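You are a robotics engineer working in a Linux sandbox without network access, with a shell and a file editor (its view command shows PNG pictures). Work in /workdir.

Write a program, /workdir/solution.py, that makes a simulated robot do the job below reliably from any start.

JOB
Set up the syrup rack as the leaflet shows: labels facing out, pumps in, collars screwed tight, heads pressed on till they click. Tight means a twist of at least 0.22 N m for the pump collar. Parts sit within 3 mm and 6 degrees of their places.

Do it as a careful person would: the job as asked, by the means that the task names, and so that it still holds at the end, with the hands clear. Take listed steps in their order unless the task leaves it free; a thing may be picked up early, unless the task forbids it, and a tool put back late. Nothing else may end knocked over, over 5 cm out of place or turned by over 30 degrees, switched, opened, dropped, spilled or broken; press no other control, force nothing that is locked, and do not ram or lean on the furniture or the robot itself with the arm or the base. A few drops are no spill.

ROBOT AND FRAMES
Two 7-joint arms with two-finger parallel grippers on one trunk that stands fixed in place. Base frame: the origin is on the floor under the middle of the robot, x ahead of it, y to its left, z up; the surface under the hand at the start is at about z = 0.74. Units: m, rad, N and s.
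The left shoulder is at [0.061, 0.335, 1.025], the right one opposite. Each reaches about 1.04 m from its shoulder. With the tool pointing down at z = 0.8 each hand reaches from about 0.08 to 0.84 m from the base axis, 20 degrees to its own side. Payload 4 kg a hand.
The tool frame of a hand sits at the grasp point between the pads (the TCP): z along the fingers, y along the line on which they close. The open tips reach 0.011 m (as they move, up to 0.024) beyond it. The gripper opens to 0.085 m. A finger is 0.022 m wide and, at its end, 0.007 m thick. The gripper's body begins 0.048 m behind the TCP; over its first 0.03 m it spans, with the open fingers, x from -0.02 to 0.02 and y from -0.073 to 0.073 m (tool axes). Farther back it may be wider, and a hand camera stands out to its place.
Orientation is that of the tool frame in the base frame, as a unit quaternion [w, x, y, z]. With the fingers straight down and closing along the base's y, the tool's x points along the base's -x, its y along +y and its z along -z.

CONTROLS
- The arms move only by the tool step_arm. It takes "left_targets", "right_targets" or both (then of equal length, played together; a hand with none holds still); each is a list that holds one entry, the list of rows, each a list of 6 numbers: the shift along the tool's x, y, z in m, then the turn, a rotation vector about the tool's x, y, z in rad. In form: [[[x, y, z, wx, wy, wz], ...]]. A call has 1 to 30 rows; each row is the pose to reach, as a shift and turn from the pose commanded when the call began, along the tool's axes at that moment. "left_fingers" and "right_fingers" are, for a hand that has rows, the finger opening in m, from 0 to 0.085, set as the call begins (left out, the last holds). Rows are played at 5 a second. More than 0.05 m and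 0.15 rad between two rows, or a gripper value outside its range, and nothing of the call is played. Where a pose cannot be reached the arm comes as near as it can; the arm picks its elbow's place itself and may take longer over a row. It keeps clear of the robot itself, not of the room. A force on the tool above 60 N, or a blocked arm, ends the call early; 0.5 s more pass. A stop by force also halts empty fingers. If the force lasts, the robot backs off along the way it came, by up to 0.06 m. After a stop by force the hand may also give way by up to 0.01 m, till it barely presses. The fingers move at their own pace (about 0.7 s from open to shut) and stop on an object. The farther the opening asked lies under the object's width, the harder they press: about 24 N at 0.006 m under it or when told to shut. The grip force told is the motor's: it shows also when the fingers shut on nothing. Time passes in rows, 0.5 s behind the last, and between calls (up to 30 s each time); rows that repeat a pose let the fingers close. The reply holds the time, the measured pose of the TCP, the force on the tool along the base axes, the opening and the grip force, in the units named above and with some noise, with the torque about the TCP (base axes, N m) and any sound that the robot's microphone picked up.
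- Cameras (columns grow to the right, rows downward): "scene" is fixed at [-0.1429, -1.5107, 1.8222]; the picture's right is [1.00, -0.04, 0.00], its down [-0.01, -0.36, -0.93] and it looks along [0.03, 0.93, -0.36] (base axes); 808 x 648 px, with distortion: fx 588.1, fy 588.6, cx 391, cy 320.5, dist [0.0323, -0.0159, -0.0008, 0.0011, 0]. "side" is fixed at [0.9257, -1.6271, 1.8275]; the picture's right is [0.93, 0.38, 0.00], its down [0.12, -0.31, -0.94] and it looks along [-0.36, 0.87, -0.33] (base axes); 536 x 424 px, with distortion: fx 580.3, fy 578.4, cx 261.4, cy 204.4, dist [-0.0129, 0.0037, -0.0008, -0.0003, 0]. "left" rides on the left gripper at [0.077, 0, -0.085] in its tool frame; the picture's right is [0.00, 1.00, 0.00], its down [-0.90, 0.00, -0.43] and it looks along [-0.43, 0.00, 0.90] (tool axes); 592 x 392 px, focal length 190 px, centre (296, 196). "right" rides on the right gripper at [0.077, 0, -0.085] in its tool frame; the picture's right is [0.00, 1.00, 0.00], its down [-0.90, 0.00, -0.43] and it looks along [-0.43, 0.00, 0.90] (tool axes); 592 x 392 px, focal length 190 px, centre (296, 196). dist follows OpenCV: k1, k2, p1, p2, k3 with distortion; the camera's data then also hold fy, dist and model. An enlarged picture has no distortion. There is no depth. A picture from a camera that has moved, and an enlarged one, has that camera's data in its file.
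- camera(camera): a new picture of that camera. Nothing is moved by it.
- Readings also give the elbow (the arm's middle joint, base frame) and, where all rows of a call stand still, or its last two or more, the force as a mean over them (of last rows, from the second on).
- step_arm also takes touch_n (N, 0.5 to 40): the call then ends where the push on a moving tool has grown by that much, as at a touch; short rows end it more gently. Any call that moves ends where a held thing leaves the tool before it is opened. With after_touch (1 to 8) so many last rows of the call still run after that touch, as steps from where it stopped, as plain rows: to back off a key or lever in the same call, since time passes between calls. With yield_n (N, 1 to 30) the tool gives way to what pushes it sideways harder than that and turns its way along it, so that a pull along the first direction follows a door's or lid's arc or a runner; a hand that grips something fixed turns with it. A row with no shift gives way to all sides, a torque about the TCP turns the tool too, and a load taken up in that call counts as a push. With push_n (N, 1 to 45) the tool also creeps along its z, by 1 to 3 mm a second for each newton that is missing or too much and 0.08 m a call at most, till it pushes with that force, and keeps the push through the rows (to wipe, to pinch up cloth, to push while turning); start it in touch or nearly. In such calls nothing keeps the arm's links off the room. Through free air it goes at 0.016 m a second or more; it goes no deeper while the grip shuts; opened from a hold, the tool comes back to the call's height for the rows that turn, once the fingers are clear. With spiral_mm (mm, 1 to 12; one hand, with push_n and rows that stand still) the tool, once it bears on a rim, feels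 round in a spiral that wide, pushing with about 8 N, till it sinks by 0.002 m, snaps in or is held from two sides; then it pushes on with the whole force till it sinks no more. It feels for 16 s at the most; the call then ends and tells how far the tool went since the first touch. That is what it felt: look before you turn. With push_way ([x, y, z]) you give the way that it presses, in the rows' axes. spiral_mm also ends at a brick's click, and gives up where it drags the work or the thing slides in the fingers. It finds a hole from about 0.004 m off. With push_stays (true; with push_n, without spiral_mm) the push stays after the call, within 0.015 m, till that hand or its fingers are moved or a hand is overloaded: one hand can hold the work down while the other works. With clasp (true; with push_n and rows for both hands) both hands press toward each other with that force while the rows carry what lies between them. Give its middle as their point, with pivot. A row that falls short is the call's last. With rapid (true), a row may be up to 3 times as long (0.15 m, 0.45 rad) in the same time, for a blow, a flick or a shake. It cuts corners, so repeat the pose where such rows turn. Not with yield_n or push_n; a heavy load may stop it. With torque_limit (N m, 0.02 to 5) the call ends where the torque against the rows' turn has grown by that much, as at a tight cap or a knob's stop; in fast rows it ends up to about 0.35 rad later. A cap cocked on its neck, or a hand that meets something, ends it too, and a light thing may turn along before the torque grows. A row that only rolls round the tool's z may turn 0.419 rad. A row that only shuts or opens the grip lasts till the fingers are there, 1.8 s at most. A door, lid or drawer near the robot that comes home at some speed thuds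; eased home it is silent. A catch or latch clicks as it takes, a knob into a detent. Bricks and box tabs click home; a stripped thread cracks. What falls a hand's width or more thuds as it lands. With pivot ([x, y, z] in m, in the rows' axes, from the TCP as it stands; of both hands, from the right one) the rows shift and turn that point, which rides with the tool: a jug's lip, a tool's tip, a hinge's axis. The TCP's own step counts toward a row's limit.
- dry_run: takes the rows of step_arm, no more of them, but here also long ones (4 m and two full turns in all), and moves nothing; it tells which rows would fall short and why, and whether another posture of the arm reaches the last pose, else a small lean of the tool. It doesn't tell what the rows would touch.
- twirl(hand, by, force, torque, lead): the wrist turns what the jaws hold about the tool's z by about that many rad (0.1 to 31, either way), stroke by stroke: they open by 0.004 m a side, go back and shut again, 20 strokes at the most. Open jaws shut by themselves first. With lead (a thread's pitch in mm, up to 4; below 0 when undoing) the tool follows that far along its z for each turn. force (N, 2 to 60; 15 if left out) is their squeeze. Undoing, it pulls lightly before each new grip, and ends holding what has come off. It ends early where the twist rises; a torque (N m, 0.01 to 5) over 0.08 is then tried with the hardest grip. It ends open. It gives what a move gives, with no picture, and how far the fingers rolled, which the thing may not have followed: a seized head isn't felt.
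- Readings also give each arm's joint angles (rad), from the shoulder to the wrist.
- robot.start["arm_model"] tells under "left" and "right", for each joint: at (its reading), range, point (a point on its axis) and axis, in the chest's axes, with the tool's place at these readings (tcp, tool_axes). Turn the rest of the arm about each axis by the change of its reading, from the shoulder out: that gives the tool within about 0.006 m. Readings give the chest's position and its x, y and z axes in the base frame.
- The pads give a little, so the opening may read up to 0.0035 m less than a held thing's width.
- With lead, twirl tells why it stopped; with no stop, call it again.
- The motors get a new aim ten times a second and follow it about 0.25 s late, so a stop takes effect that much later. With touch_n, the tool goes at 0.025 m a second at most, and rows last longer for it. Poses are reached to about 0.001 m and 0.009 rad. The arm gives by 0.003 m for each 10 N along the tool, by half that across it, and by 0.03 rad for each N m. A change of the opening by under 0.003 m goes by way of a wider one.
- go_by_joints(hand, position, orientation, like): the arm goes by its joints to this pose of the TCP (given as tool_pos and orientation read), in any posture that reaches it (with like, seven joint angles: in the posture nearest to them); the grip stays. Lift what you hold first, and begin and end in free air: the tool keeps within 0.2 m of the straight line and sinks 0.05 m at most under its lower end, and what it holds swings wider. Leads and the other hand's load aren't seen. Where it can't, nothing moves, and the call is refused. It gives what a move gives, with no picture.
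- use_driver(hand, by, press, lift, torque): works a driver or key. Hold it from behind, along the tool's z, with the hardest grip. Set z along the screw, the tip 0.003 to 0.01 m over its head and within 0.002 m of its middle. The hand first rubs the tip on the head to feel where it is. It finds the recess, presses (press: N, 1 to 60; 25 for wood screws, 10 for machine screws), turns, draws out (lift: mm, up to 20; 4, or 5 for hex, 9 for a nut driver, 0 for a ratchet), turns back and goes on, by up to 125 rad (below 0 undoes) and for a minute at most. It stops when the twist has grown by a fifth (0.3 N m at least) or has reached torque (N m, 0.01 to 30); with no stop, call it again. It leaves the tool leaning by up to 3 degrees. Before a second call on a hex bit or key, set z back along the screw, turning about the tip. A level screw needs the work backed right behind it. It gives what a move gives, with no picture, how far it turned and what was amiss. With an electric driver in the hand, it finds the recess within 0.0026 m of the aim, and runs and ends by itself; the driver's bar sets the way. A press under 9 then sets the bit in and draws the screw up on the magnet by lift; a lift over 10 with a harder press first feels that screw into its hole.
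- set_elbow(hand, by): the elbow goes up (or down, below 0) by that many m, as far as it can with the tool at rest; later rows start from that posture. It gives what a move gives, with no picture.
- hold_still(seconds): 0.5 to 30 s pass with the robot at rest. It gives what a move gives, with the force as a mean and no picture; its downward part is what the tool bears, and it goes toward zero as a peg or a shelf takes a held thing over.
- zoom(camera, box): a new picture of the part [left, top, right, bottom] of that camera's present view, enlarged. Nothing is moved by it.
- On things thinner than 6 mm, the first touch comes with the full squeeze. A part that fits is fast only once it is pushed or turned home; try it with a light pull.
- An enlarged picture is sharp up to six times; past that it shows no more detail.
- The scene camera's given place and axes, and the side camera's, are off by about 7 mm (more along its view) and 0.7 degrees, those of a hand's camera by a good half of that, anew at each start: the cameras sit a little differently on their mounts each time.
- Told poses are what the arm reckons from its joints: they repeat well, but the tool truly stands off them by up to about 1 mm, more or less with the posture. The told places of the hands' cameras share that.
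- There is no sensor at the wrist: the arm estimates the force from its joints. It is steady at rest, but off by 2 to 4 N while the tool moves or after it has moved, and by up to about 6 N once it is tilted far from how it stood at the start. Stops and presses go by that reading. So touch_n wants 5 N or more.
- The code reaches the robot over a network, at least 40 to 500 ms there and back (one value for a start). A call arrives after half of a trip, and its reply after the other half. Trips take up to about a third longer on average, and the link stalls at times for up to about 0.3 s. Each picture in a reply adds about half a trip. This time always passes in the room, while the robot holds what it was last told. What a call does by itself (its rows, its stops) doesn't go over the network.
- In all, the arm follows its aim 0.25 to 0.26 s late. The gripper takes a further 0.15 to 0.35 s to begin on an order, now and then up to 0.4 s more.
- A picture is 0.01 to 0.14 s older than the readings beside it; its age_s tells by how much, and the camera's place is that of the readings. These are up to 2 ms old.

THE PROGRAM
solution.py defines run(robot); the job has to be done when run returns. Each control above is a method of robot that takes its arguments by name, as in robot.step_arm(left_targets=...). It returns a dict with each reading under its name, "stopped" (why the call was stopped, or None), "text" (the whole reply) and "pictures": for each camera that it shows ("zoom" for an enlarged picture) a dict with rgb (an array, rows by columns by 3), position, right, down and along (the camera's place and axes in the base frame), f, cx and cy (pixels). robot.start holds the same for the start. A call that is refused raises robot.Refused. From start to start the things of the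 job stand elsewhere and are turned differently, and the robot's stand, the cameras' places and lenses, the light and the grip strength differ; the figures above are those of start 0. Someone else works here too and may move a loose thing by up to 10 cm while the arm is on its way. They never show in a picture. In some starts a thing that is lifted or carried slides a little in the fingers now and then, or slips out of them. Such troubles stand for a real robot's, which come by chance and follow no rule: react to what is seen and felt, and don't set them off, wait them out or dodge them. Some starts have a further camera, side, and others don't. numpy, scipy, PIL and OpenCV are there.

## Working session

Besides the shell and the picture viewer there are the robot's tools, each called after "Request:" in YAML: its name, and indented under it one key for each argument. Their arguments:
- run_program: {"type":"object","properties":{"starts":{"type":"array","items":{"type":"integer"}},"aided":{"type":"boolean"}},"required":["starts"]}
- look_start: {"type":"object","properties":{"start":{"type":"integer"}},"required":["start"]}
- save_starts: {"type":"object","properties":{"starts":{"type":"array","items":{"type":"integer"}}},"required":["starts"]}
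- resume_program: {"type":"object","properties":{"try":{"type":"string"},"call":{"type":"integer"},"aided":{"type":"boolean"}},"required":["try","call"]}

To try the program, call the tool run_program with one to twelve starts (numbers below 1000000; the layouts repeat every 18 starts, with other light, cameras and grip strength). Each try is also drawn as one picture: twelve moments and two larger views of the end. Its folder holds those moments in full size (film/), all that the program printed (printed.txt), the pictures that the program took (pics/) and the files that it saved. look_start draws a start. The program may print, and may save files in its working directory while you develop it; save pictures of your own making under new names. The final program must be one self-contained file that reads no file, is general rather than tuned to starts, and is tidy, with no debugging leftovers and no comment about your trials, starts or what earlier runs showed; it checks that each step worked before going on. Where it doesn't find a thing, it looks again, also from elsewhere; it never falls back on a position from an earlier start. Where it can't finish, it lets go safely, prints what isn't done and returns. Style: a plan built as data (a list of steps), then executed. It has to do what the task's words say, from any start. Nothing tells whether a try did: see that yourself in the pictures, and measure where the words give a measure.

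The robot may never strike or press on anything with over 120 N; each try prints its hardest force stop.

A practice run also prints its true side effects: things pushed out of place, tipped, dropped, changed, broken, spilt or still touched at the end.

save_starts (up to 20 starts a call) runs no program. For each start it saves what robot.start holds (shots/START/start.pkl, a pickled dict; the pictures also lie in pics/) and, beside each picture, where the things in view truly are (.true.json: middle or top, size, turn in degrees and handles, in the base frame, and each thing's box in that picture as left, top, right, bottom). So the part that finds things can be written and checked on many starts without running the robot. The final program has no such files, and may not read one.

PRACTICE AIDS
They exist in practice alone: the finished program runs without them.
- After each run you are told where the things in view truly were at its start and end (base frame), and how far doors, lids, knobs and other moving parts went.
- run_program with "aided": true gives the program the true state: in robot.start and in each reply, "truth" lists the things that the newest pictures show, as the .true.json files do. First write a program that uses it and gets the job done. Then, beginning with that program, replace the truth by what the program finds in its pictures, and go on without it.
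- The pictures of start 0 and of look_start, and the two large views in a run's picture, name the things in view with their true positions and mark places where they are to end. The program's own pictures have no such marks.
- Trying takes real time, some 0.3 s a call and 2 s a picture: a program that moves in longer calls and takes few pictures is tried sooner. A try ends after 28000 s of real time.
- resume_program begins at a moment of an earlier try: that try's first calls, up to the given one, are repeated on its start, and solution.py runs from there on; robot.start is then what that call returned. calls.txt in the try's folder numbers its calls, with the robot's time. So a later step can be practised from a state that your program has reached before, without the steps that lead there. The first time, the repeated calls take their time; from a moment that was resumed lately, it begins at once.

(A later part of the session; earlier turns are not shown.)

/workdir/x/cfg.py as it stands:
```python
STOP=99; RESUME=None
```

```bash
cd /workdir && ls x && cat x/fumble.py x/only.py && cat dbg.sh build.sh
```

```text
cfg.py
dbg.py
drops.py
e1.py
e2.py
e3.py
e4.py
e5.py
e6.py
e7.py
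fumble.py
only.py
slipdata.py
spyrun.py
state.py
P_DROP={'bottle':.5,'stem':.4,'collar':.4,'head':.5,'tag':.5}
_move=Handler.move; _carry0=Fitter.carry_out
def carry_f(f,step):
    f.rng=np.random.default_rng(int(abs(f.rig.arms[0].mount[0])*1e8)+PLAN.index(step)); f.fumble=f.rng.uniform()<P_DROP[step.part]
    return _carry0(f,step)
def move_f(f,arm,goal,gap=None):
    if f.load and f.load.arm is arm and getattr(f,'fumble',0):
        stops=f.way_to(arm,goal,gap)
        if stops:
            f.fumble=False; kind=f.load.part.kind
            rows=arm.path([arm.aim,*stops],.8); k=int(f.rng.uniform(0,1)*max(len(rows)-1,1))
            if k: arm.play(rows[:k])
            if kind.shape in(BOTTLE,COLLAR,HEAD) and f.rng.uniform()<.3:
                arm.go(within_reach(arm,turned_about(shifted(arm.aim,UP*.02),arm.aim[:3,3],arm.aim[:3,1]*.55))); arm.set_fingers(kind.width+.012)
            else: arm.play(rows[k:k+3],kind.width+.012)
            f.rig.robot.note('DROP',nm(f.load.part),at(arm.tool)); arm.set_fingers(0.); f.check_load()
    return _move(f,arm,goal,gap)
Fitter.carry_out=carry_f; Handler.move=move_f
_p=print
def print(*a,**k):
    if k or 'ot done' in str(a): _p(*a,**k)
CAP=35; PLAN[:]=[s for s in PLAN if s.part in('bottle','tag')]
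#!/bin/bash
# dbg.sh STOP [resume state file] [extra files]
cd /workdir; echo "STOP=${1:-99}; RESUME=$([ -n "$2" ] && echo "'/workdir/$2'" || echo None)" > x/cfg.py
shift; shift; ./build.sh x/cfg.py x/dbg.py x/state.py x/spyrun.py "$@"
#!/bin/bash
cd /workdir; cat src/*.py "$@" > solution.py; cat src/*.py > lib.py
python3 lint.py solution.py
```

```bash
cd /workdir && cat src/70_hands.py
```

```text
# ---------------------------------------------------------------------------- moving, looking, carrying

SLIDE = 0.013        # a part may have slid this far down in the fingers unseen
MAY_HAVE_TURNED = {TAG: [(0, -TAG_PLAY, 0), (0, TAG_PLAY, 0)], HEAD: np.outer(np.radians(np.arange(12, 360, 12)), UP)}
TWISTS = rotation(np.outer(np.radians(np.arange(-24, 25, 6)), UP))
CAUGHT = np.array([rotation(tilt) @ pose(UP * rise) for tilt in [np.zeros(3), *ring(0.16, 0, 8)]
                   for rise in (0.0, 0.015, 0.03, 0.045)])
LOOKOUT_Z = TABLE_Z + 0.34
LOOKOUTS = [(-0.04, 0.36), (-0.33, 0.26), (-0.33, -0.14), (0.03, -0.29), (-0.2, -0.3), (-0.14, 0.04), (0.08, 0.3),
            (-0.2, 0.46), (-0.42, 0.06), (0.1, -0.26)]      # from the rack


@dataclass
class Load:
    """A part in the fingers: its pose in the tool frame, where it was taken from and where it is bound."""
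    arm: Arm
    part: Thing
    held: np.ndarray
    origin: np.ndarray
    target: np.ndarray
    slid: float = 0.0       # the camera tells only roughly how far it has slid


def unless_stopped(stop):
    if stop:
        raise Setback(stop)


class Handler:
    """Moves the hands clear of the things, looks for parts, takes them and sets them down."""

    def __init__(self, robot):
        self.rig, self.scene, self.load = Rig(robot), Scene(), None
        self.lookouts, self.deadline = cycle(LOOKOUTS), np.inf

    @property
    def overdue(self):
        return self.rig.clock > self.deadline

    def obstacles(self):
        return self.scene.obstacles(self.load and self.load.part)

    def balls(self, arm, gap=None):
        """The hand with its load."""
        balls = gripper_balls(min(gap or arm.gap, OPEN))
        if self.load and self.load.arm is arm:
            balls = np.r_[balls, part_balls(self.load.part.shape, self.load.held)]
        return balls

    def way_to(self, arm, goal, gap=None):
        stops = route(arm, arm.aim, goal, self.balls(arm), self.balls(arm, gap), self.obstacles())
        return stops if stops and np.isfinite(rehearse(arm, [[arm.aim, *stops]], self.obstacles())[0]) else None

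    def move(self, arm, goal, gap=None):
        stops = self.way_to(arm, goal, gap)
        if stops is None:
            self.untangle(arm)
            stops = self.way_to(arm, goal, gap)
        if stops is None:
            raise Setback(f"no free way for the {arm.name} hand")
        stop = arm.go(*stops, speed=0.8 if self.load else 1.0, rest=1, fingers=gap)
        self.check_load()
        unless_stopped(stop)

    def travel(self, arm, goal, gap=None):
        self.park(self.rig.other(arm))
        self.move(arm, goal, gap)

    def park(self, arm):
        if length(arm.aim[:3, 3] - arm.home[:3, 3]) > 0.03:
            self.move(arm, arm.home)

    def untangle(self, arm):
        """Lifts the hand and takes it home by the joints, which brings the elbow back up."""
        if arm.aim[2, 3] < LOOKOUT_Z - 0.01:
            arm.go(*(within_reach(arm, shifted(arm.aim, UP * up))
                     for up in np.linspace(0, LOOKOUT_Z - arm.aim[2, 3], 4)[1:]))
        arm.go_by_joints(arm.home)

    def get_bearings(self):
        """Brings both cameras over the table, calibrates them and surveys the things."""
        for arm in sorted(self.rig.arms, key=lambda arm: arm.side * arm.aim[1, 3]):
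            goal = pose([0.58, 0.2 * arm.side, LOOKOUT_Z], leaning(0.0, 0.49))
            if not arm.go_by_joints(goal):
                arm.go_by_joints(arm.home)
                arm.go(goal, rest=1)
        for arm in self.rig.arms:
            picture = arm.picture()
            arm.mount = calibrate_mount([self.rig.robot.start["pictures"][arm.name], picture])[0]
            arm.gains = grey_gains(View(picture, arm.mount, arm.gap))
            self.scene.overviews.append(View(picture, arm.mount, arm.gap, arm.gains))
        for arm in reversed(self.rig.arms):
            self.scene.take_in(arm)
        self.search(self.scene.complete)

    def look_down_on(self, place):
        arm = self.rig.arms[int(place[1] < 0)]
        bearing = np.arctan2(*(place - arm.shoulder[:2])[::-1])
        tools = pose([*place, LOOKOUT_Z], leaning(0.7 * bearing, np.radians([28, 36, 15, 45, 0, 55])))
        tool = tools[np.argmin(np.minimum(strain(arm, tools), [40, 40, 40, 40, 40, 10]) + 0.4 * np.arange(6))]
        self.travel(arm, within_reach(arm, tool), OPEN)
        return arm

    def search(self, found, near=None):
        """Looks from one place after another until what is wanted has been found; failing that, it is left for now."""
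        examined = []
        for count in range(len(LOOKOUTS) + 1):
            if found() or self.overdue:
                break
            rack = self.scene.fixtures.get("rack")
            middle = rack.position[:2] if rack else TABLE_GRID.mean((0, 1))[:2]
            place = near[:2] - [0.09, 0] if count == 0 and near is not None else middle + next(self.lookouts)
            with suppress(Setback):
                self.scene.take_in(self.look_down_on(np.maximum(place, [0.32, -1])))
                for kind, flavour, point in self.scene.traces():
                    looks = sum(length(point - other) < 0.04 for other in examined)
                    if (kind, flavour) in self.scene.missing() and looks < 2:
                        examined.append(point)
                        self.examine(kind, flavour, point)
        if not found():
            self.scene.sought = {kind: self.scene.count(kind) for kind in KINDS.values()}

    def find_missing(self):
        """Looks for whatever has gone missing since the last such search."""
        if self.scene.last_seen is not None:
            self.search(self.scene.complete, self.scene.last_seen)
        self.scene.last_seen = None

    def go_round(self, point, worth, count):
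        """Brings a camera to one place after another that shows a point, the most worthwhile first; yields its arm."""
        eyes = []
        for _ in range(count):
            options = [(cost - worth(eye, eyes), arm, tool, eye) for arm in self.rig.arms
                       for tool, cost in zip(*vantages(arm, point, self.obstacles()))
                       for eye in [apply(tool, CAMERA[:3, 3])] if all(length(eye - other) > 0.05 for other in eyes)]
            if not options:
                return
            _, arm, tool, eye = min(options, key=lambda option: option[0])
            eyes.append(eye)
            self.travel(arm, tool, OPEN)
            yield arm

    def side_after_side(self, point, radius, count):
        """Goes round a point by places that lie well apart and leave what is around it in plain sight."""
        def worth(eye, eyes):
            apart = sum(min(length(eye - last), 0.2) for last in eyes[-1:])
            return 5 * self.scene.share_in_sight(point + ring(radius, 0, 8), eye) + 10 * apart

        return self.go_round(point, worth, count)

    def find_caught(self, stem):
        """Looks for a stem that has dropped back into its hole and caught half way; tells whether it has."""
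        hole, screens = stem.frame, self.scene.screens(stem)
        stem.frame, spread = shifted(hole, UP * 0.03), np.array([0.001, 0.001, 0.005, 0.05, 0.05, 0])
        views = [arm.look(stem.position, 0.075) for arm in self.side_after_side(stem.grip, 0.03, 3)]
        frame, _ = max((fit(STEM, guess, views, spread, hole, screens, 0.012) for guess in hole @ CAUGHT),
                       key=lambda found: found[1])
        stem.frame, match = fit(STEM, frame, views, spread * 0.4, hole, screens)
        return match > 0.55

    def examine(self, kind, flavour, point):
        """Looks from several sides at what may be a fallen part."""
        scene, things, radius = self.scene, self.scene.screens(), kind.shape.radius
        views, masks = [], []
        for arm in self.side_after_side(point, 0.7 * radius, 4):
            view = arm.look(point, 1.3 * radius + 0.025)
            found = [mask for mask in patches(view, kind, flavour, things)
                     if length(place_of(view, mask, things) - point) < radius + 0.035]
            if not found:
                return
            views, masks, point = [*views[-1:], view], [*masks[-1:], found[0]], place_of(view, found[0], things)
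            frame = measure_fallen(views, masks, kind, things) if len(views) > 1 else None
            if frame is not None:
                scene.add(Thing(kind.shape, frame, kind, flavour))
                return

    def find_label(self, bottle):
        """Goes round a bottle until it is known which side bears the label."""
        views = self.go_round(bottle.middle, lambda eye, _: 4 * self.scene.sides_in_doubt(bottle, eye), 6)
        while not label_known(bottle):
            arm = next(views, None)
            if arm is None or not self.scene.read_label(arm, bottle):
                self.lose(bottle)

    def lose(self, part, why="is not where it was seen"):
        self.scene.forget(part)
        raise Setback(f"the {part.kind.name} {why}")

    def remeasure(self, arm, thing, point, span, spread=ON_TABLE, turns=()):
        """Measures a thing anew with this arm's camera, if in doubt also at other turns; tells whether it is there."""
        view, screens, kind = arm.look(point, span), self.scene.screens(thing), thing.kind
        if kind and kind.round and thing.posture != LYING:
            spread = spread * [1, 1, 1, 1, 1, 0]

        def settled(frame):
            for share in (1.0, 0.8, 0.8):
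                before, (frame, match) = frame, fit(thing.shape, frame, [view], share * spread, pose(point), screens,
                                                    2.7 * share * spread[0])
                if match > 0.8 and length(turn_of((frame @ inverse(before))[:3, :3])) < 0.015:
                    break
            return frame, match

        fits = [settled(thing.frame)]
        if fits[0][1] < 0.85 or thing.shape is TAG:
            fits += [settled(thing.frame @ rotation(vector)) for vector in turns]
        frame, match = max(fits, key=lambda found: found[1] + 0.05 * (found is fits[0])
                           - 40 * length(found[0][:3, 3] - thing.position))
        there = match > (kind.match if kind else 0.5)
        if thing.shape is STEM:
            there &= recognise(view, kind, frame, screens) is not None
        elif thing.shape is TAG:
            there &= any(flavour_of(*colours_of(view, side, frame, screens)[:2]) == thing.flavour
                         for side in (TAG, TAG_EDGE))
        if there:
            thing.frame = frame
        return there

    def check_load(self):
        """Keeps track of the load. One that drops right over its origin or target is looked for there first."""
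        load = self.load
        if load:
            part = load.part
            part.frame = load.arm.tool @ load.held
            if load.arm.gap < part.kind.width * 0.6:
                self.load = None
                below = [frame for frame in (load.origin, load.target) if length((frame - part.frame)[:2, 3]) < 0.008]
                if not below:
                    self.lose(part, "slipped out of the fingers")
                part.frame = below[0]
                raise Setback(f"the {part.kind.name} slipped straight down")

    def measure_load(self, twist_allowed=0.03):
        """Looks whether the part has slid, swung or twisted in the fingers; only a clear change is taken for that."""
        load = self.load
        grip, shape = load.part.grip, load.part.shape
        view, twists = load.arm.look(grip, 0.045), TWISTS if shape in (BOTTLE, HEAD) else [np.eye(4)]
        guess, play = view.tool @ load.held, 0.04 * (len(twists) > 1)
        ahead = unit(np.cross(view.tool[:3, 1], guess[:3, 2]))
        basis = pose(grip, np.c_[ahead, np.cross(guess[:3, 2], ahead), guess[:3, 2]])
        slight, gross = np.array([[0.0007, 0.0005, 0.0007, 0.003, 0.008, play], [0.004, 0.0005, 0.004, 0, 0.1, play]])

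        def best_fit(spread, reach, finish):
            fits = [fit(shape, guess @ twist, [view], spread, basis, reach=reach) for twist in twists]
            return fit(shape, max(fits, key=lambda found: found[1])[0], [view], finish, basis, reach=min(reach, 0.004))

        unmoved, match = best_fit(slight, 0.002, slight * [0.3, 0.3, 0.3, 1, 1, 1])
        if match < 0.7:
            moved, better = best_fit(gross, 0.014, 2 * slight)
            if better > max(match + 0.2, 0.82):
                guess, load.slid = moved, load.slid + abs(moved - guess)[2, 3]
        elif abs(twist := yaw_of(inverse(guess) @ unmoved)) > twist_allowed:
            guess = guess @ rotation(UP * twist)
        load.held, load.part.frame = inverse(view.tool) @ guess, guess

    def approach(self, leg, gap):
        """Brings the hand just over a part, as seen from there; returns the tool pose that meets the part."""
        arm, part, planned = leg.arm, leg.part, leg.part.frame
        self.scene.tried.append(part.frame @ leg.hold)
        self.travel(arm, shifted(part.frame @ leg.hold, UP * HOVER), opening(part.kind))
        others = MAY_HAVE_TURNED.get(part.shape, ()) if tilt_of(planned) < 0.1 else ()
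        if not self.remeasure(arm, part, part.grip, 0.055, turns=others):
            if part.shape is STEM and tilt_of(planned) < 0.01 and self.find_caught(part):
                raise Setback("the stem has caught in its hole")
            self.lose(part)
        goal = part.frame @ leg.hold
        if length(turn_of((part.frame @ inverse(planned))[:3, :3])) > 0.2:
            raise Setback(f"the {part.kind.name} is askew")
        if clearance(goal, gripper_balls(arm.gap if gap is None else gap), self.scene.obstacles(part)) < -0.0015:
            raise Setback(f"the {part.kind.name} is in too tight a spot")
        for other in self.scene.astray(arm, arm.look()):
            self.lose(other)
        unless_stopped(arm.go(arm.exact(shifted(goal, UP * 0.03)), speed=0.3, fingers=gap))
        return goal

    def grip(self, leg, gap=0.0):
        arm, part = leg.arm, leg.part
        short = arm.feel_down(self.approach(leg, None), 12)
        if short > 0.003:
            self.lose(part, "is blocked")
        if self.rig.reply["stopped"]:
            arm.go(shifted(arm.aim, UP * 0.001))
        arm.set_fingers(gap)
        if abs(arm.gap - part.kind.width) > 0.004:
            self.lose(part, "was not gripped")

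    def take(self, leg):
        arm, part, kind = leg.arm, leg.part, leg.part.kind
        self.grip(leg)
        self.remeasure(arm, part, part.grip, 0.045, ON_TABLE * [0.4, 0.4, 0, 0, 0, 0.8])
        aside = apply(inverse(arm.tool), part.grip)[1]
        part.frame = shifted(part.frame, arm.tool[:3, 1] * (np.clip(aside, -0.0007, 0.0007) - aside))
        self.load = Load(arm, part, inverse(arm.tool) @ part.frame, part.frame, leg.target)
        out = part.frame[:3, 2] if part.shape is STEM and part.posture == STANDING else UP
        stop = arm.go(shifted(arm.aim, out * kind.lift), speed=0.4, rest=1)
        self.check_load()
        unless_stopped(stop)

    def lower(self, goal):
        """Lowers the load until it bears; tells how far above the tool pose given that was."""
        short = self.load.arm.feel_down(goal, 8, beyond=0.005 + self.load.slid)
        self.check_load()
        return short

    def let_go(self, arm, gap):
        self.load = None
        arm.set_fingers(gap)
        arm.go(within_reach(arm, shifted(arm.aim, UP * HOVER)), speed=0.6, rest=1)

    def set_down(self, target):
        arm, part = self.load.arm, self.load.part
        self.travel(arm, shifted(target @ inverse(self.load.held), UP * part.kind.lift))
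        self.measure_load()
        goal = target @ inverse(self.load.held)
        arm.settle(shifted(goal, UP * (part.kind.lift - 0.003)))
        if self.lower(goal) > SLIDE:
            arm.go(shifted(goal, UP * part.kind.lift), speed=0.4)
            raise Setback(f"something is under the {part.kind.name}")
        part.frame = target
        self.let_go(arm, opening(part.kind))

    def stage(self, leg):
        self.take(leg)
        self.set_down(leg.target)

    def haul(self, leg):
        """Carries a lying bottle by its body to where it can be raised; it then has to be found anew."""
        self.scene.forget(*self.scene.loose(KINDS["bottle"], leg.part.flavour))
        self.stage(leg)
        self.scene.forget(leg.part)

    def drag(self, leg):
        arm, part, shift = leg.arm, leg.part, leg.target[:3, 3] - leg.part.position
        arm.feel_down(self.approach(leg, 0.0), 6, beyond=0.008)
        begin = arm.tool
        arm.press_down(7, shift)
        part.frame = shifted(part.frame, (arm.tool - begin)[:3, 3] * [1, 1, 0])
        self.let_go(arm, None)
        if part.posture == LYING:
            self.scene.forget(part)

    def raise_up(self, leg):
        """Swings a lying bottle up in a grip so light that it can swivel and hang straight."""
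        arm, bottle, edge = leg.arm, leg.part, np.array([BOTTLE_HALF, 0, 0])
        planned = bottle.frame
        self.grip(leg, bottle.kind.width - 0.0025)
        target, to_go = bottle.frame @ inverse(planned) @ leg.target, np.linspace(0.9, 0, 10)
        frames = target @ pose(edge, turn(np.outer(to_go, [0, tilt_of(bottle.frame), 0]))) @ pose(-edge)
        drawn = (bottle.position - apply(target, edge)) * [1, 1, 0]
        frames = shifted(frames, np.outer(np.clip(2.5 * to_go - 1.25, 0, 1), drawn) + np.outer(1 - to_go, UP * 0.003))
        first, last = lean_of(leg.hold), lean_of(leg.last_hold)
        self.load = Load(arm, bottle, inverse(leg.last_hold), target, target)
        holds = grasp(bottle.kind, 0.0 if first > 0 else np.pi, last + (first - last) * to_go)
        arm.go(*frames @ holds, speed=0.4, touch_n=30)
        arm.set_fingers(0.0)
        self.check_load()
        self.put_aside(right_here=target[2, 3] < TABLE_Z + 0.004)

    def put_aside(self, right_here=False):
        """Lowers the load onto bare table just as it hangs; it then has to be found anew."""
        arm, part = self.load.arm, self.load.part
        spots = [] if right_here else self.scene.bare_spots(part)[:10]
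        for spot in sorted(spots, key=lambda spot: length(spot - part.middle)):
            over = within_reach(arm, shifted(arm.aim, (spot - part.middle) * [1, 1, 0] + UP * 0.02))
            if self.way_to(arm, over):
                self.move(arm, over)
                break
        self.lower(shifted(arm.aim, UP * (TABLE_Z - apply(part.frame, part.shape.corners)[:, 2].min())))
        self.scene.forget(part)
        self.let_go(arm, opening(part.kind) + 0.006)

    def recover(self):
        """Frees the hands after a setback: a part that is still held goes back, or else onto bare table."""
        for remedy in (self.check_load, lambda: self.set_down(self.load.origin), self.put_aside,
                       lambda: self.put_aside(right_here=True)):
            with suppress(Setback):
                if self.load:
                    remedy()
        for arm in self.rig.arms:
            if clearance(arm.tool, gripper_balls(arm.gap), self.obstacles()) < 0.01:
                self.let_go(arm, arm.gap + 0.008 if arm.reading("grasp_force") > 5 else None)
```

```bash
cd /workdir && cat src/80_job.py
```

```text
# ---------------------------------------------------------------------------- the job

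FLAVOURS = ("caramel", "banana", "cherry", "mint")      # as the leaflet shows them, from the left
THREAD_PITCH, THREAD_TURNS, TIGHT = 0.003, 2.05, 0.22
SNAP_TRAVEL = 0.005
STEP_TIME, JOB_TIME = 600, 2400     # no new attempts after so many seconds
NUDGES = pose(np.r_[np.zeros((1, 3)), ring(0.0022, 0, 4)[[2, 0, 1, 3]]])
WIGGLES = [upright(0, 0, 0, yaw) for yaw in (0.0, 0.045, -0.045)]


@dataclass(frozen=True)
class Step:
    """One part to be brought to its seat: an offset in the rack, or in the part of that pocket it goes onto."""
    part: str
    pocket: int
    onto: str
    offset: tuple
    flavour: str = None
    finish: str = None

    def __str__(self):
        return f"{self.part} of the {FLAVOURS[self.pocket]} syrup"


PLAN = [
    *(Step("bottle", i, "rack", (0, y, POCKET_FLOOR), FLAVOURS[i]) for i, y in enumerate(POCKET_YS)),
    *(Step("stem", i, "bottle", (0, 0, NECK_TOP)) for i in range(PART_COUNT)),
    *(Step("collar", i, "stem", (0, 0, -0.0065), finish="screw_tight") for i in range(PART_COUNT)),
    *(Step("head", i, "stem", (0, 0, STEM_TOP - 0.005), finish="press_home") for i in range(PART_COUNT)),
    *(Step("tag", i, "rack", (SLOT_X, y, SLOT_FLOOR), FLAVOURS[i]) for i, y in enumerate(POCKET_YS)),
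]


class Fitter(Handler):
    """Carries out the steps of the plan."""

    def base(self, step):
        """The thing that the step's part goes onto; None while that is not in its place."""
        return self.scene.fixtures.get(step.onto) or self.scene.seated.get((step.onto, step.pocket))

    def seat(self, step):
        base, earlier = self.base(step), (s for s in PLAN if (s.part, s.pocket) == (step.onto, step.pocket))
        under = base.frame if base else self.seat(next(earlier))
        return pose(apply(under, step.offset), self.scene.fixtures["rack"].frame[:3, :3])

    @contextmanager
    def attempt(self, step):
        try:
            yield
        except Setback as setback:
            print(f"{step}: {setback}")
            self.recover()

    def make_room(self, step):
        """Moves out beforehand any part for the step that would be hard to get at with the bottles in the rack."""
        kind, scene = KINDS[step.part], self.scene
        later = [*scene.fixtures.values(), *scene.zones,
                 *(Thing(BOTTLE, self.seat(s)) for s in PLAN if s.part == "bottle")]
        for _ in range(6):
            with self.attempt(step):
                self.find_missing()
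                shut_in = [part for part in scene.loose(kind) if all(
                    holding_costs(arm, kind, part.frame, *grasps(kind, part.posture), later).min() > 6
                    for arm in self.rig.arms)]
                leg = self.choose_leg(shut_in, self.seat(step), direct=False)
                if leg is None:
                    return
                getattr(self, leg.act)(leg)

    def carry_out(self, step):
        """Tells whether the step got done."""
        kind, scene = KINDS[step.part], self.scene
        if not self.base(step) or (step.part, step.pocket) in scene.seated:
            return False
        self.deadline = self.rig.clock + np.clip(JOB_TIME - self.rig.clock, 30, STEP_TIME)
        for _ in range(16):
            if self.overdue:
                break
            with self.attempt(step):
                if (step.part, step.pocket) not in scene.seated:
                    self.find_missing()
                    if not scene.loose(kind, step.flavour):
                        scene.sought[kind] = PART_COUNT
                        self.search(lambda: scene.loose(kind, step.flavour))
                    leg = self.choose_leg(scene.loose(kind, step.flavour), self.seat(step))
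                    if leg is None:
                        break
                    if leg.act != "seat":
                        getattr(self, leg.act)(leg)
                        continue
                    self.take(leg)
                    self.insert(step, leg)
                if step.finish:
                    getattr(self, step.finish)(leg.arm, leg.part)
                in_place = self.confirm(leg.arm, leg.part) or kind.shape is HEAD and self.turn_straight(step, leg)
                if in_place or step.finish:
                    return in_place
                self.lose(leg.part, "does not sit in its place")
        return False

    def choose_leg(self, parts, seat, direct=True):
        """The next move of one of the parts toward the seat, fallen ones first; None if none can be got at."""
        for part in parts:
            if part.shape is BOTTLE and part.posture == STANDING:
                self.find_label(part)
        best = None
        for worst_posture in (0.8, 0.1) if parts else ():
            for arm in self.rig.arms:
                if posture_cost(arm.joints) > worst_posture:
                    self.untangle(arm)
            legs = filter(None, [next_leg(self.rig.arms, part, seat, self.scene, direct) for part in parts])
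            best = min(legs, key=lambda leg: leg.cost - 15 * (leg.part.posture != STANDING), default=None)
            if best and best.cost < 9:
                break
        return best

    def drawn_back(self, tool, mouth, margin):
        """The tool pose drawn back, as far as there is room, until the load leaves the mouth of its seat in view."""
        eye, ahead = apply(tool, CAMERA[:3, 3]), unit(tool[:3, 0] * [1, 1, 0])
        rays = apply(tool @ self.load.held, self.load.part.shape.corners) - eye
        hidden = eye + rays * (mouth[2] - eye[2]) / rays[:, 2:]
        tools = shifted(tool, -ahead * np.linspace(0, ((hidden - mouth) @ ahead).max() + margin, 8)[:, None])
        room = clearance(tools, self.balls(self.load.arm), self.obstacles())
        return tools[np.cumprod(room >= min(room[0], 0.004)).sum() - 1]

    def insert(self, step, leg):
        """Sights the seat with the part in hand, and lowers the part onto it."""
        arm, part, kind, base = leg.arm, leg.part, leg.part.kind, self.base(step)
        spin, above = inverse(self.seat(step)) @ leg.target, UP * (kind.depth + ABOVE_SEAT)
        span, spread = (0.13, ON_TABLE * [1, 1, 1, 1, 1, 0.2]) if base.shape is RACK else (0.035, ON_TABLE * 0.8)
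        for attempt in range(3):
            mouth = apply(base.frame, [*step.offset[:2], base.shape.corners[:, 2].max()])
            over = shifted(self.seat(step) @ spin @ inverse(self.load.held), above)
            self.travel(arm, self.drawn_back(over, mouth, 0.018 + 0.015 * attempt))
            self.measure_load(0.012 if attempt else 0.04)
            if not self.remeasure(arm, base, mouth, span, spread):
                continue
            for nudge in NUDGES[:1] if attempt != 1 else WIGGLES if part.shape is BOTTLE else NUDGES:
                goal = self.seat(step) @ nudge @ spin @ inverse(self.load.held)
                if arm.tool[2, 3] < goal[2, 3] + above[2] - 0.004:
                    arm.go(shifted(arm.aim, UP * (goal[2, 3] + above[2] - arm.tool[2, 3])), speed=0.4)
                stop = arm.settle(shifted(goal, above - UP * 0.002))
                self.check_load()
                unless_stopped(stop)
                short = self.lower(goal)
                on_rim = abs(short - kind.depth) < 0.0035 and attempt < 2 and not step.finish
                if -0.004 - self.load.slid < short < SLIDE and not on_rim:
                    part.frame = self.seat(step) @ spin
                    self.scene.seated[step.part, step.pocket], self.load = part, None
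                    return
                arm.go(shifted(goal, above), speed=0.4)
                self.check_load()
        raise Setback(f"the {kind.name} does not go in")

    def confirm(self, arm, part):
        """Lets go and tells, as seen from the front, whether the part sits in its place with any label facing out."""
        expected, front = part.frame, -self.scene.fixtures["rack"].frame[:3, 0]
        self.let_go(arm, opening(part.kind))
        over, play = arm.aim, np.radians({TAG: 3, HEAD: 4}.get(part.shape, 5.5))
        turns = MAY_HAVE_TURNED[HEAD] if part.shape is HEAD else ()
        for back in {BOTTLE: (0.12, 0.07, 0.16, 0.0), TAG: (0.05, 0.09, 0.07)}.get(part.shape, (0.05, 0.09, 0.0)):
            stops = self.way_to(arm, shifted(over, front * back))
            if stops:
                arm.go(*stops, rest=1)
            there = self.remeasure(arm, part, part.grip, 0.05, ON_TABLE * 0.8, turns)
            off = inverse(expected) @ part.frame
            if there and length(off[:3, 3]) < 0.003 and abs(yaw_of(off)) < play and (
                    part.shape is not BOTTLE or self.scene.label_in_front(arm, part) is not False):
                return True
            part.frame = expected
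        return False

    def screw_tight(self, arm, collar):
        """Turns a collar down stroke by stroke, swinging the leaning hand about its axis, until it holds the twist."""
        kind, things = collar.kind, self.scene.obstacles(collar)
        seat, lean = pose(collar.position), lean_of(arm.aim)
        low, high = HEADINGS[list(sweep(access(arm, seat @ grasp(kind, HEADINGS, lean), opening(kind), things, 0)))]
        loose, ripple, collar.turns = kind.width + 0.009, 0.0, min(collar.turns, THREAD_TURNS)

        def swing(to, row, screwing=False):
            begin = np.arctan2(arm.aim[1, 0], arm.aim[0, 0])
            headings = np.linspace(begin, to, int(abs(to - begin) / row) + 2)[1:]
            turns = np.minimum(collar.turns + screwing * (begin - headings) / (2 * np.pi), THREAD_TURNS)
            return list(shifted(seat @ grasp(kind, headings, lean), -UP * THREAD_PITCH * turns[:, None]))

        def reach_back(to):
            arm.set_fingers(loose)
            unless_stopped(arm.play(swing(to, 2.8 * ROW_TURN), rapid=True))

        def twist_along(headings):
            readings = []
            for heading in headings:
                rows = swing(heading, ROW_TURN)
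                unless_stopped(arm.play(rows + rows[-1:] * 3))
                readings.append((arm.reading("torque")[2], arm.gap))
            return np.transpose(readings)

        def twist_held():
            """The twist against that of the same swing with open fingers, and how the opening ripples over the ribs."""
            headings = (low + high) / 2 + np.radians(np.arange(20, -21, -4.5))
            reach_back(headings[0] + 0.1)
            idle = np.interp(range(len(headings)), range(0, len(headings), 3), twist_along(headings[::3])[0])
            unless_stopped(arm.play(swing(headings[0], ROW_TURN)))
            arm.set_fingers(0.0)
            twists, gaps = twist_along(headings[1:])
            return np.convolve(twists - idle[1:], [0.5, 0.5], "valid").max(), np.ptp(gaps)

        if length(arm.aim[:3, 3] - collar.grip) > 0.04:
            around = swing(high, np.pi)[-1]
            self.travel(arm, shifted(around, UP * HOVER), loose)
            arm.feel_down(around, 12)
        while collar.turns < THREAD_TURNS + 1.5:
            reach_back(high)
            arm.set_fingers(0.0)
            gap = arm.gap
            unless_stopped(arm.play(swing(low, ROW_TURN, screwing=True)))
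            collar.turns += (high - low) / (2 * np.pi)
            if collar.turns > (1 if abs(arm.gap - gap) > 0.0003 else THREAD_TURNS):
                twist, rippled = twist_held()
                ripple += rippled
                if twist >= TIGHT and ripple > 0.0005:
                    collar.frame = shifted(collar.frame, -UP * THREAD_PITCH * THREAD_TURNS)
                    return
        raise Setback("the collar does not come tight")

    def push_down(self, arm, force):
        """Presses down with that force; tells whether something clicked."""
        self.rig.sounds.clear()
        arm.press_down(force)
        return any(word in sound for sound in self.rig.sounds for word in ("snap", "click"))

    def press_home(self, arm, head):
        """Presses a head on till it clicks: first in the grip, then with the shut fingers on its top."""
        clicked = any("snap" in sound for sound in self.rig.sounds[-2:])
        if not clicked and abs(arm.gap - head.kind.width) < 0.003:
            clicked = self.push_down(arm, 21)
        if not clicked:
            axes = arm.aim[:3, :3]
            self.let_go(arm, opening(head.kind))
            arm.set_fingers(0.0)
            on_top = pose(apply(head.frame, UP * 0.024) - axes @ [-0.011, 0, finger_tip(0.0)], axes)
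            unless_stopped(arm.settle(shifted(on_top, UP * 0.006)))
            arm.go(shifted(arm.aim, -UP * 0.014), speed=0.1, touch_n=8)
            clicked = self.push_down(arm, 26) or self.push_down(arm, 36)
            clicked = clicked or arm.tool[2, 3] < on_top[2, 3] - 0.7 * SNAP_TRAVEL
            arm.go(shifted(on_top, UP * 0.008), speed=0.4)
        if not clicked:
            raise Setback("the head does not click")
        head.frame = shifted(head.frame, -UP * SNAP_TRAVEL)

    def turn_straight(self, step, leg):
        """Grips a head that sits askew on its stem and turns its spout to the front; tells whether that worked."""
        arm, head, wanted = leg.arm, leg.part, leg.part.frame
        for _ in range(3):
            with self.attempt(step):
                self.grip(leg)
                amiss = yaw_of(inverse(wanted) @ head.frame)
                arm.go(turned_about(arm.aim, head.position, -UP * amiss), speed=0.3, rest=2)
                head.frame = wanted
                if self.confirm(arm, head):
                    return True
        return False


def run(robot):
    fitter = Fitter(robot)
    fitter.get_bearings()
    for step in PLAN:
        if step.finish and step.pocket == 0 and "rack" in fitter.scene.fixtures:
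            fitter.make_room(step)
    undone = []
    for _, steps in groupby(PLAN, key=lambda step: step.part):
        put_off = [step for step in steps if not fitter.carry_out(step)]
        undone += [step for step in put_off if not fitter.carry_out(step)]
    for arm in fitter.rig.arms:
        with suppress(Setback):
            fitter.park(arm)
    print("Not done: " + ", ".join(map(str, undone)) if undone else "The rack is set up.")
```

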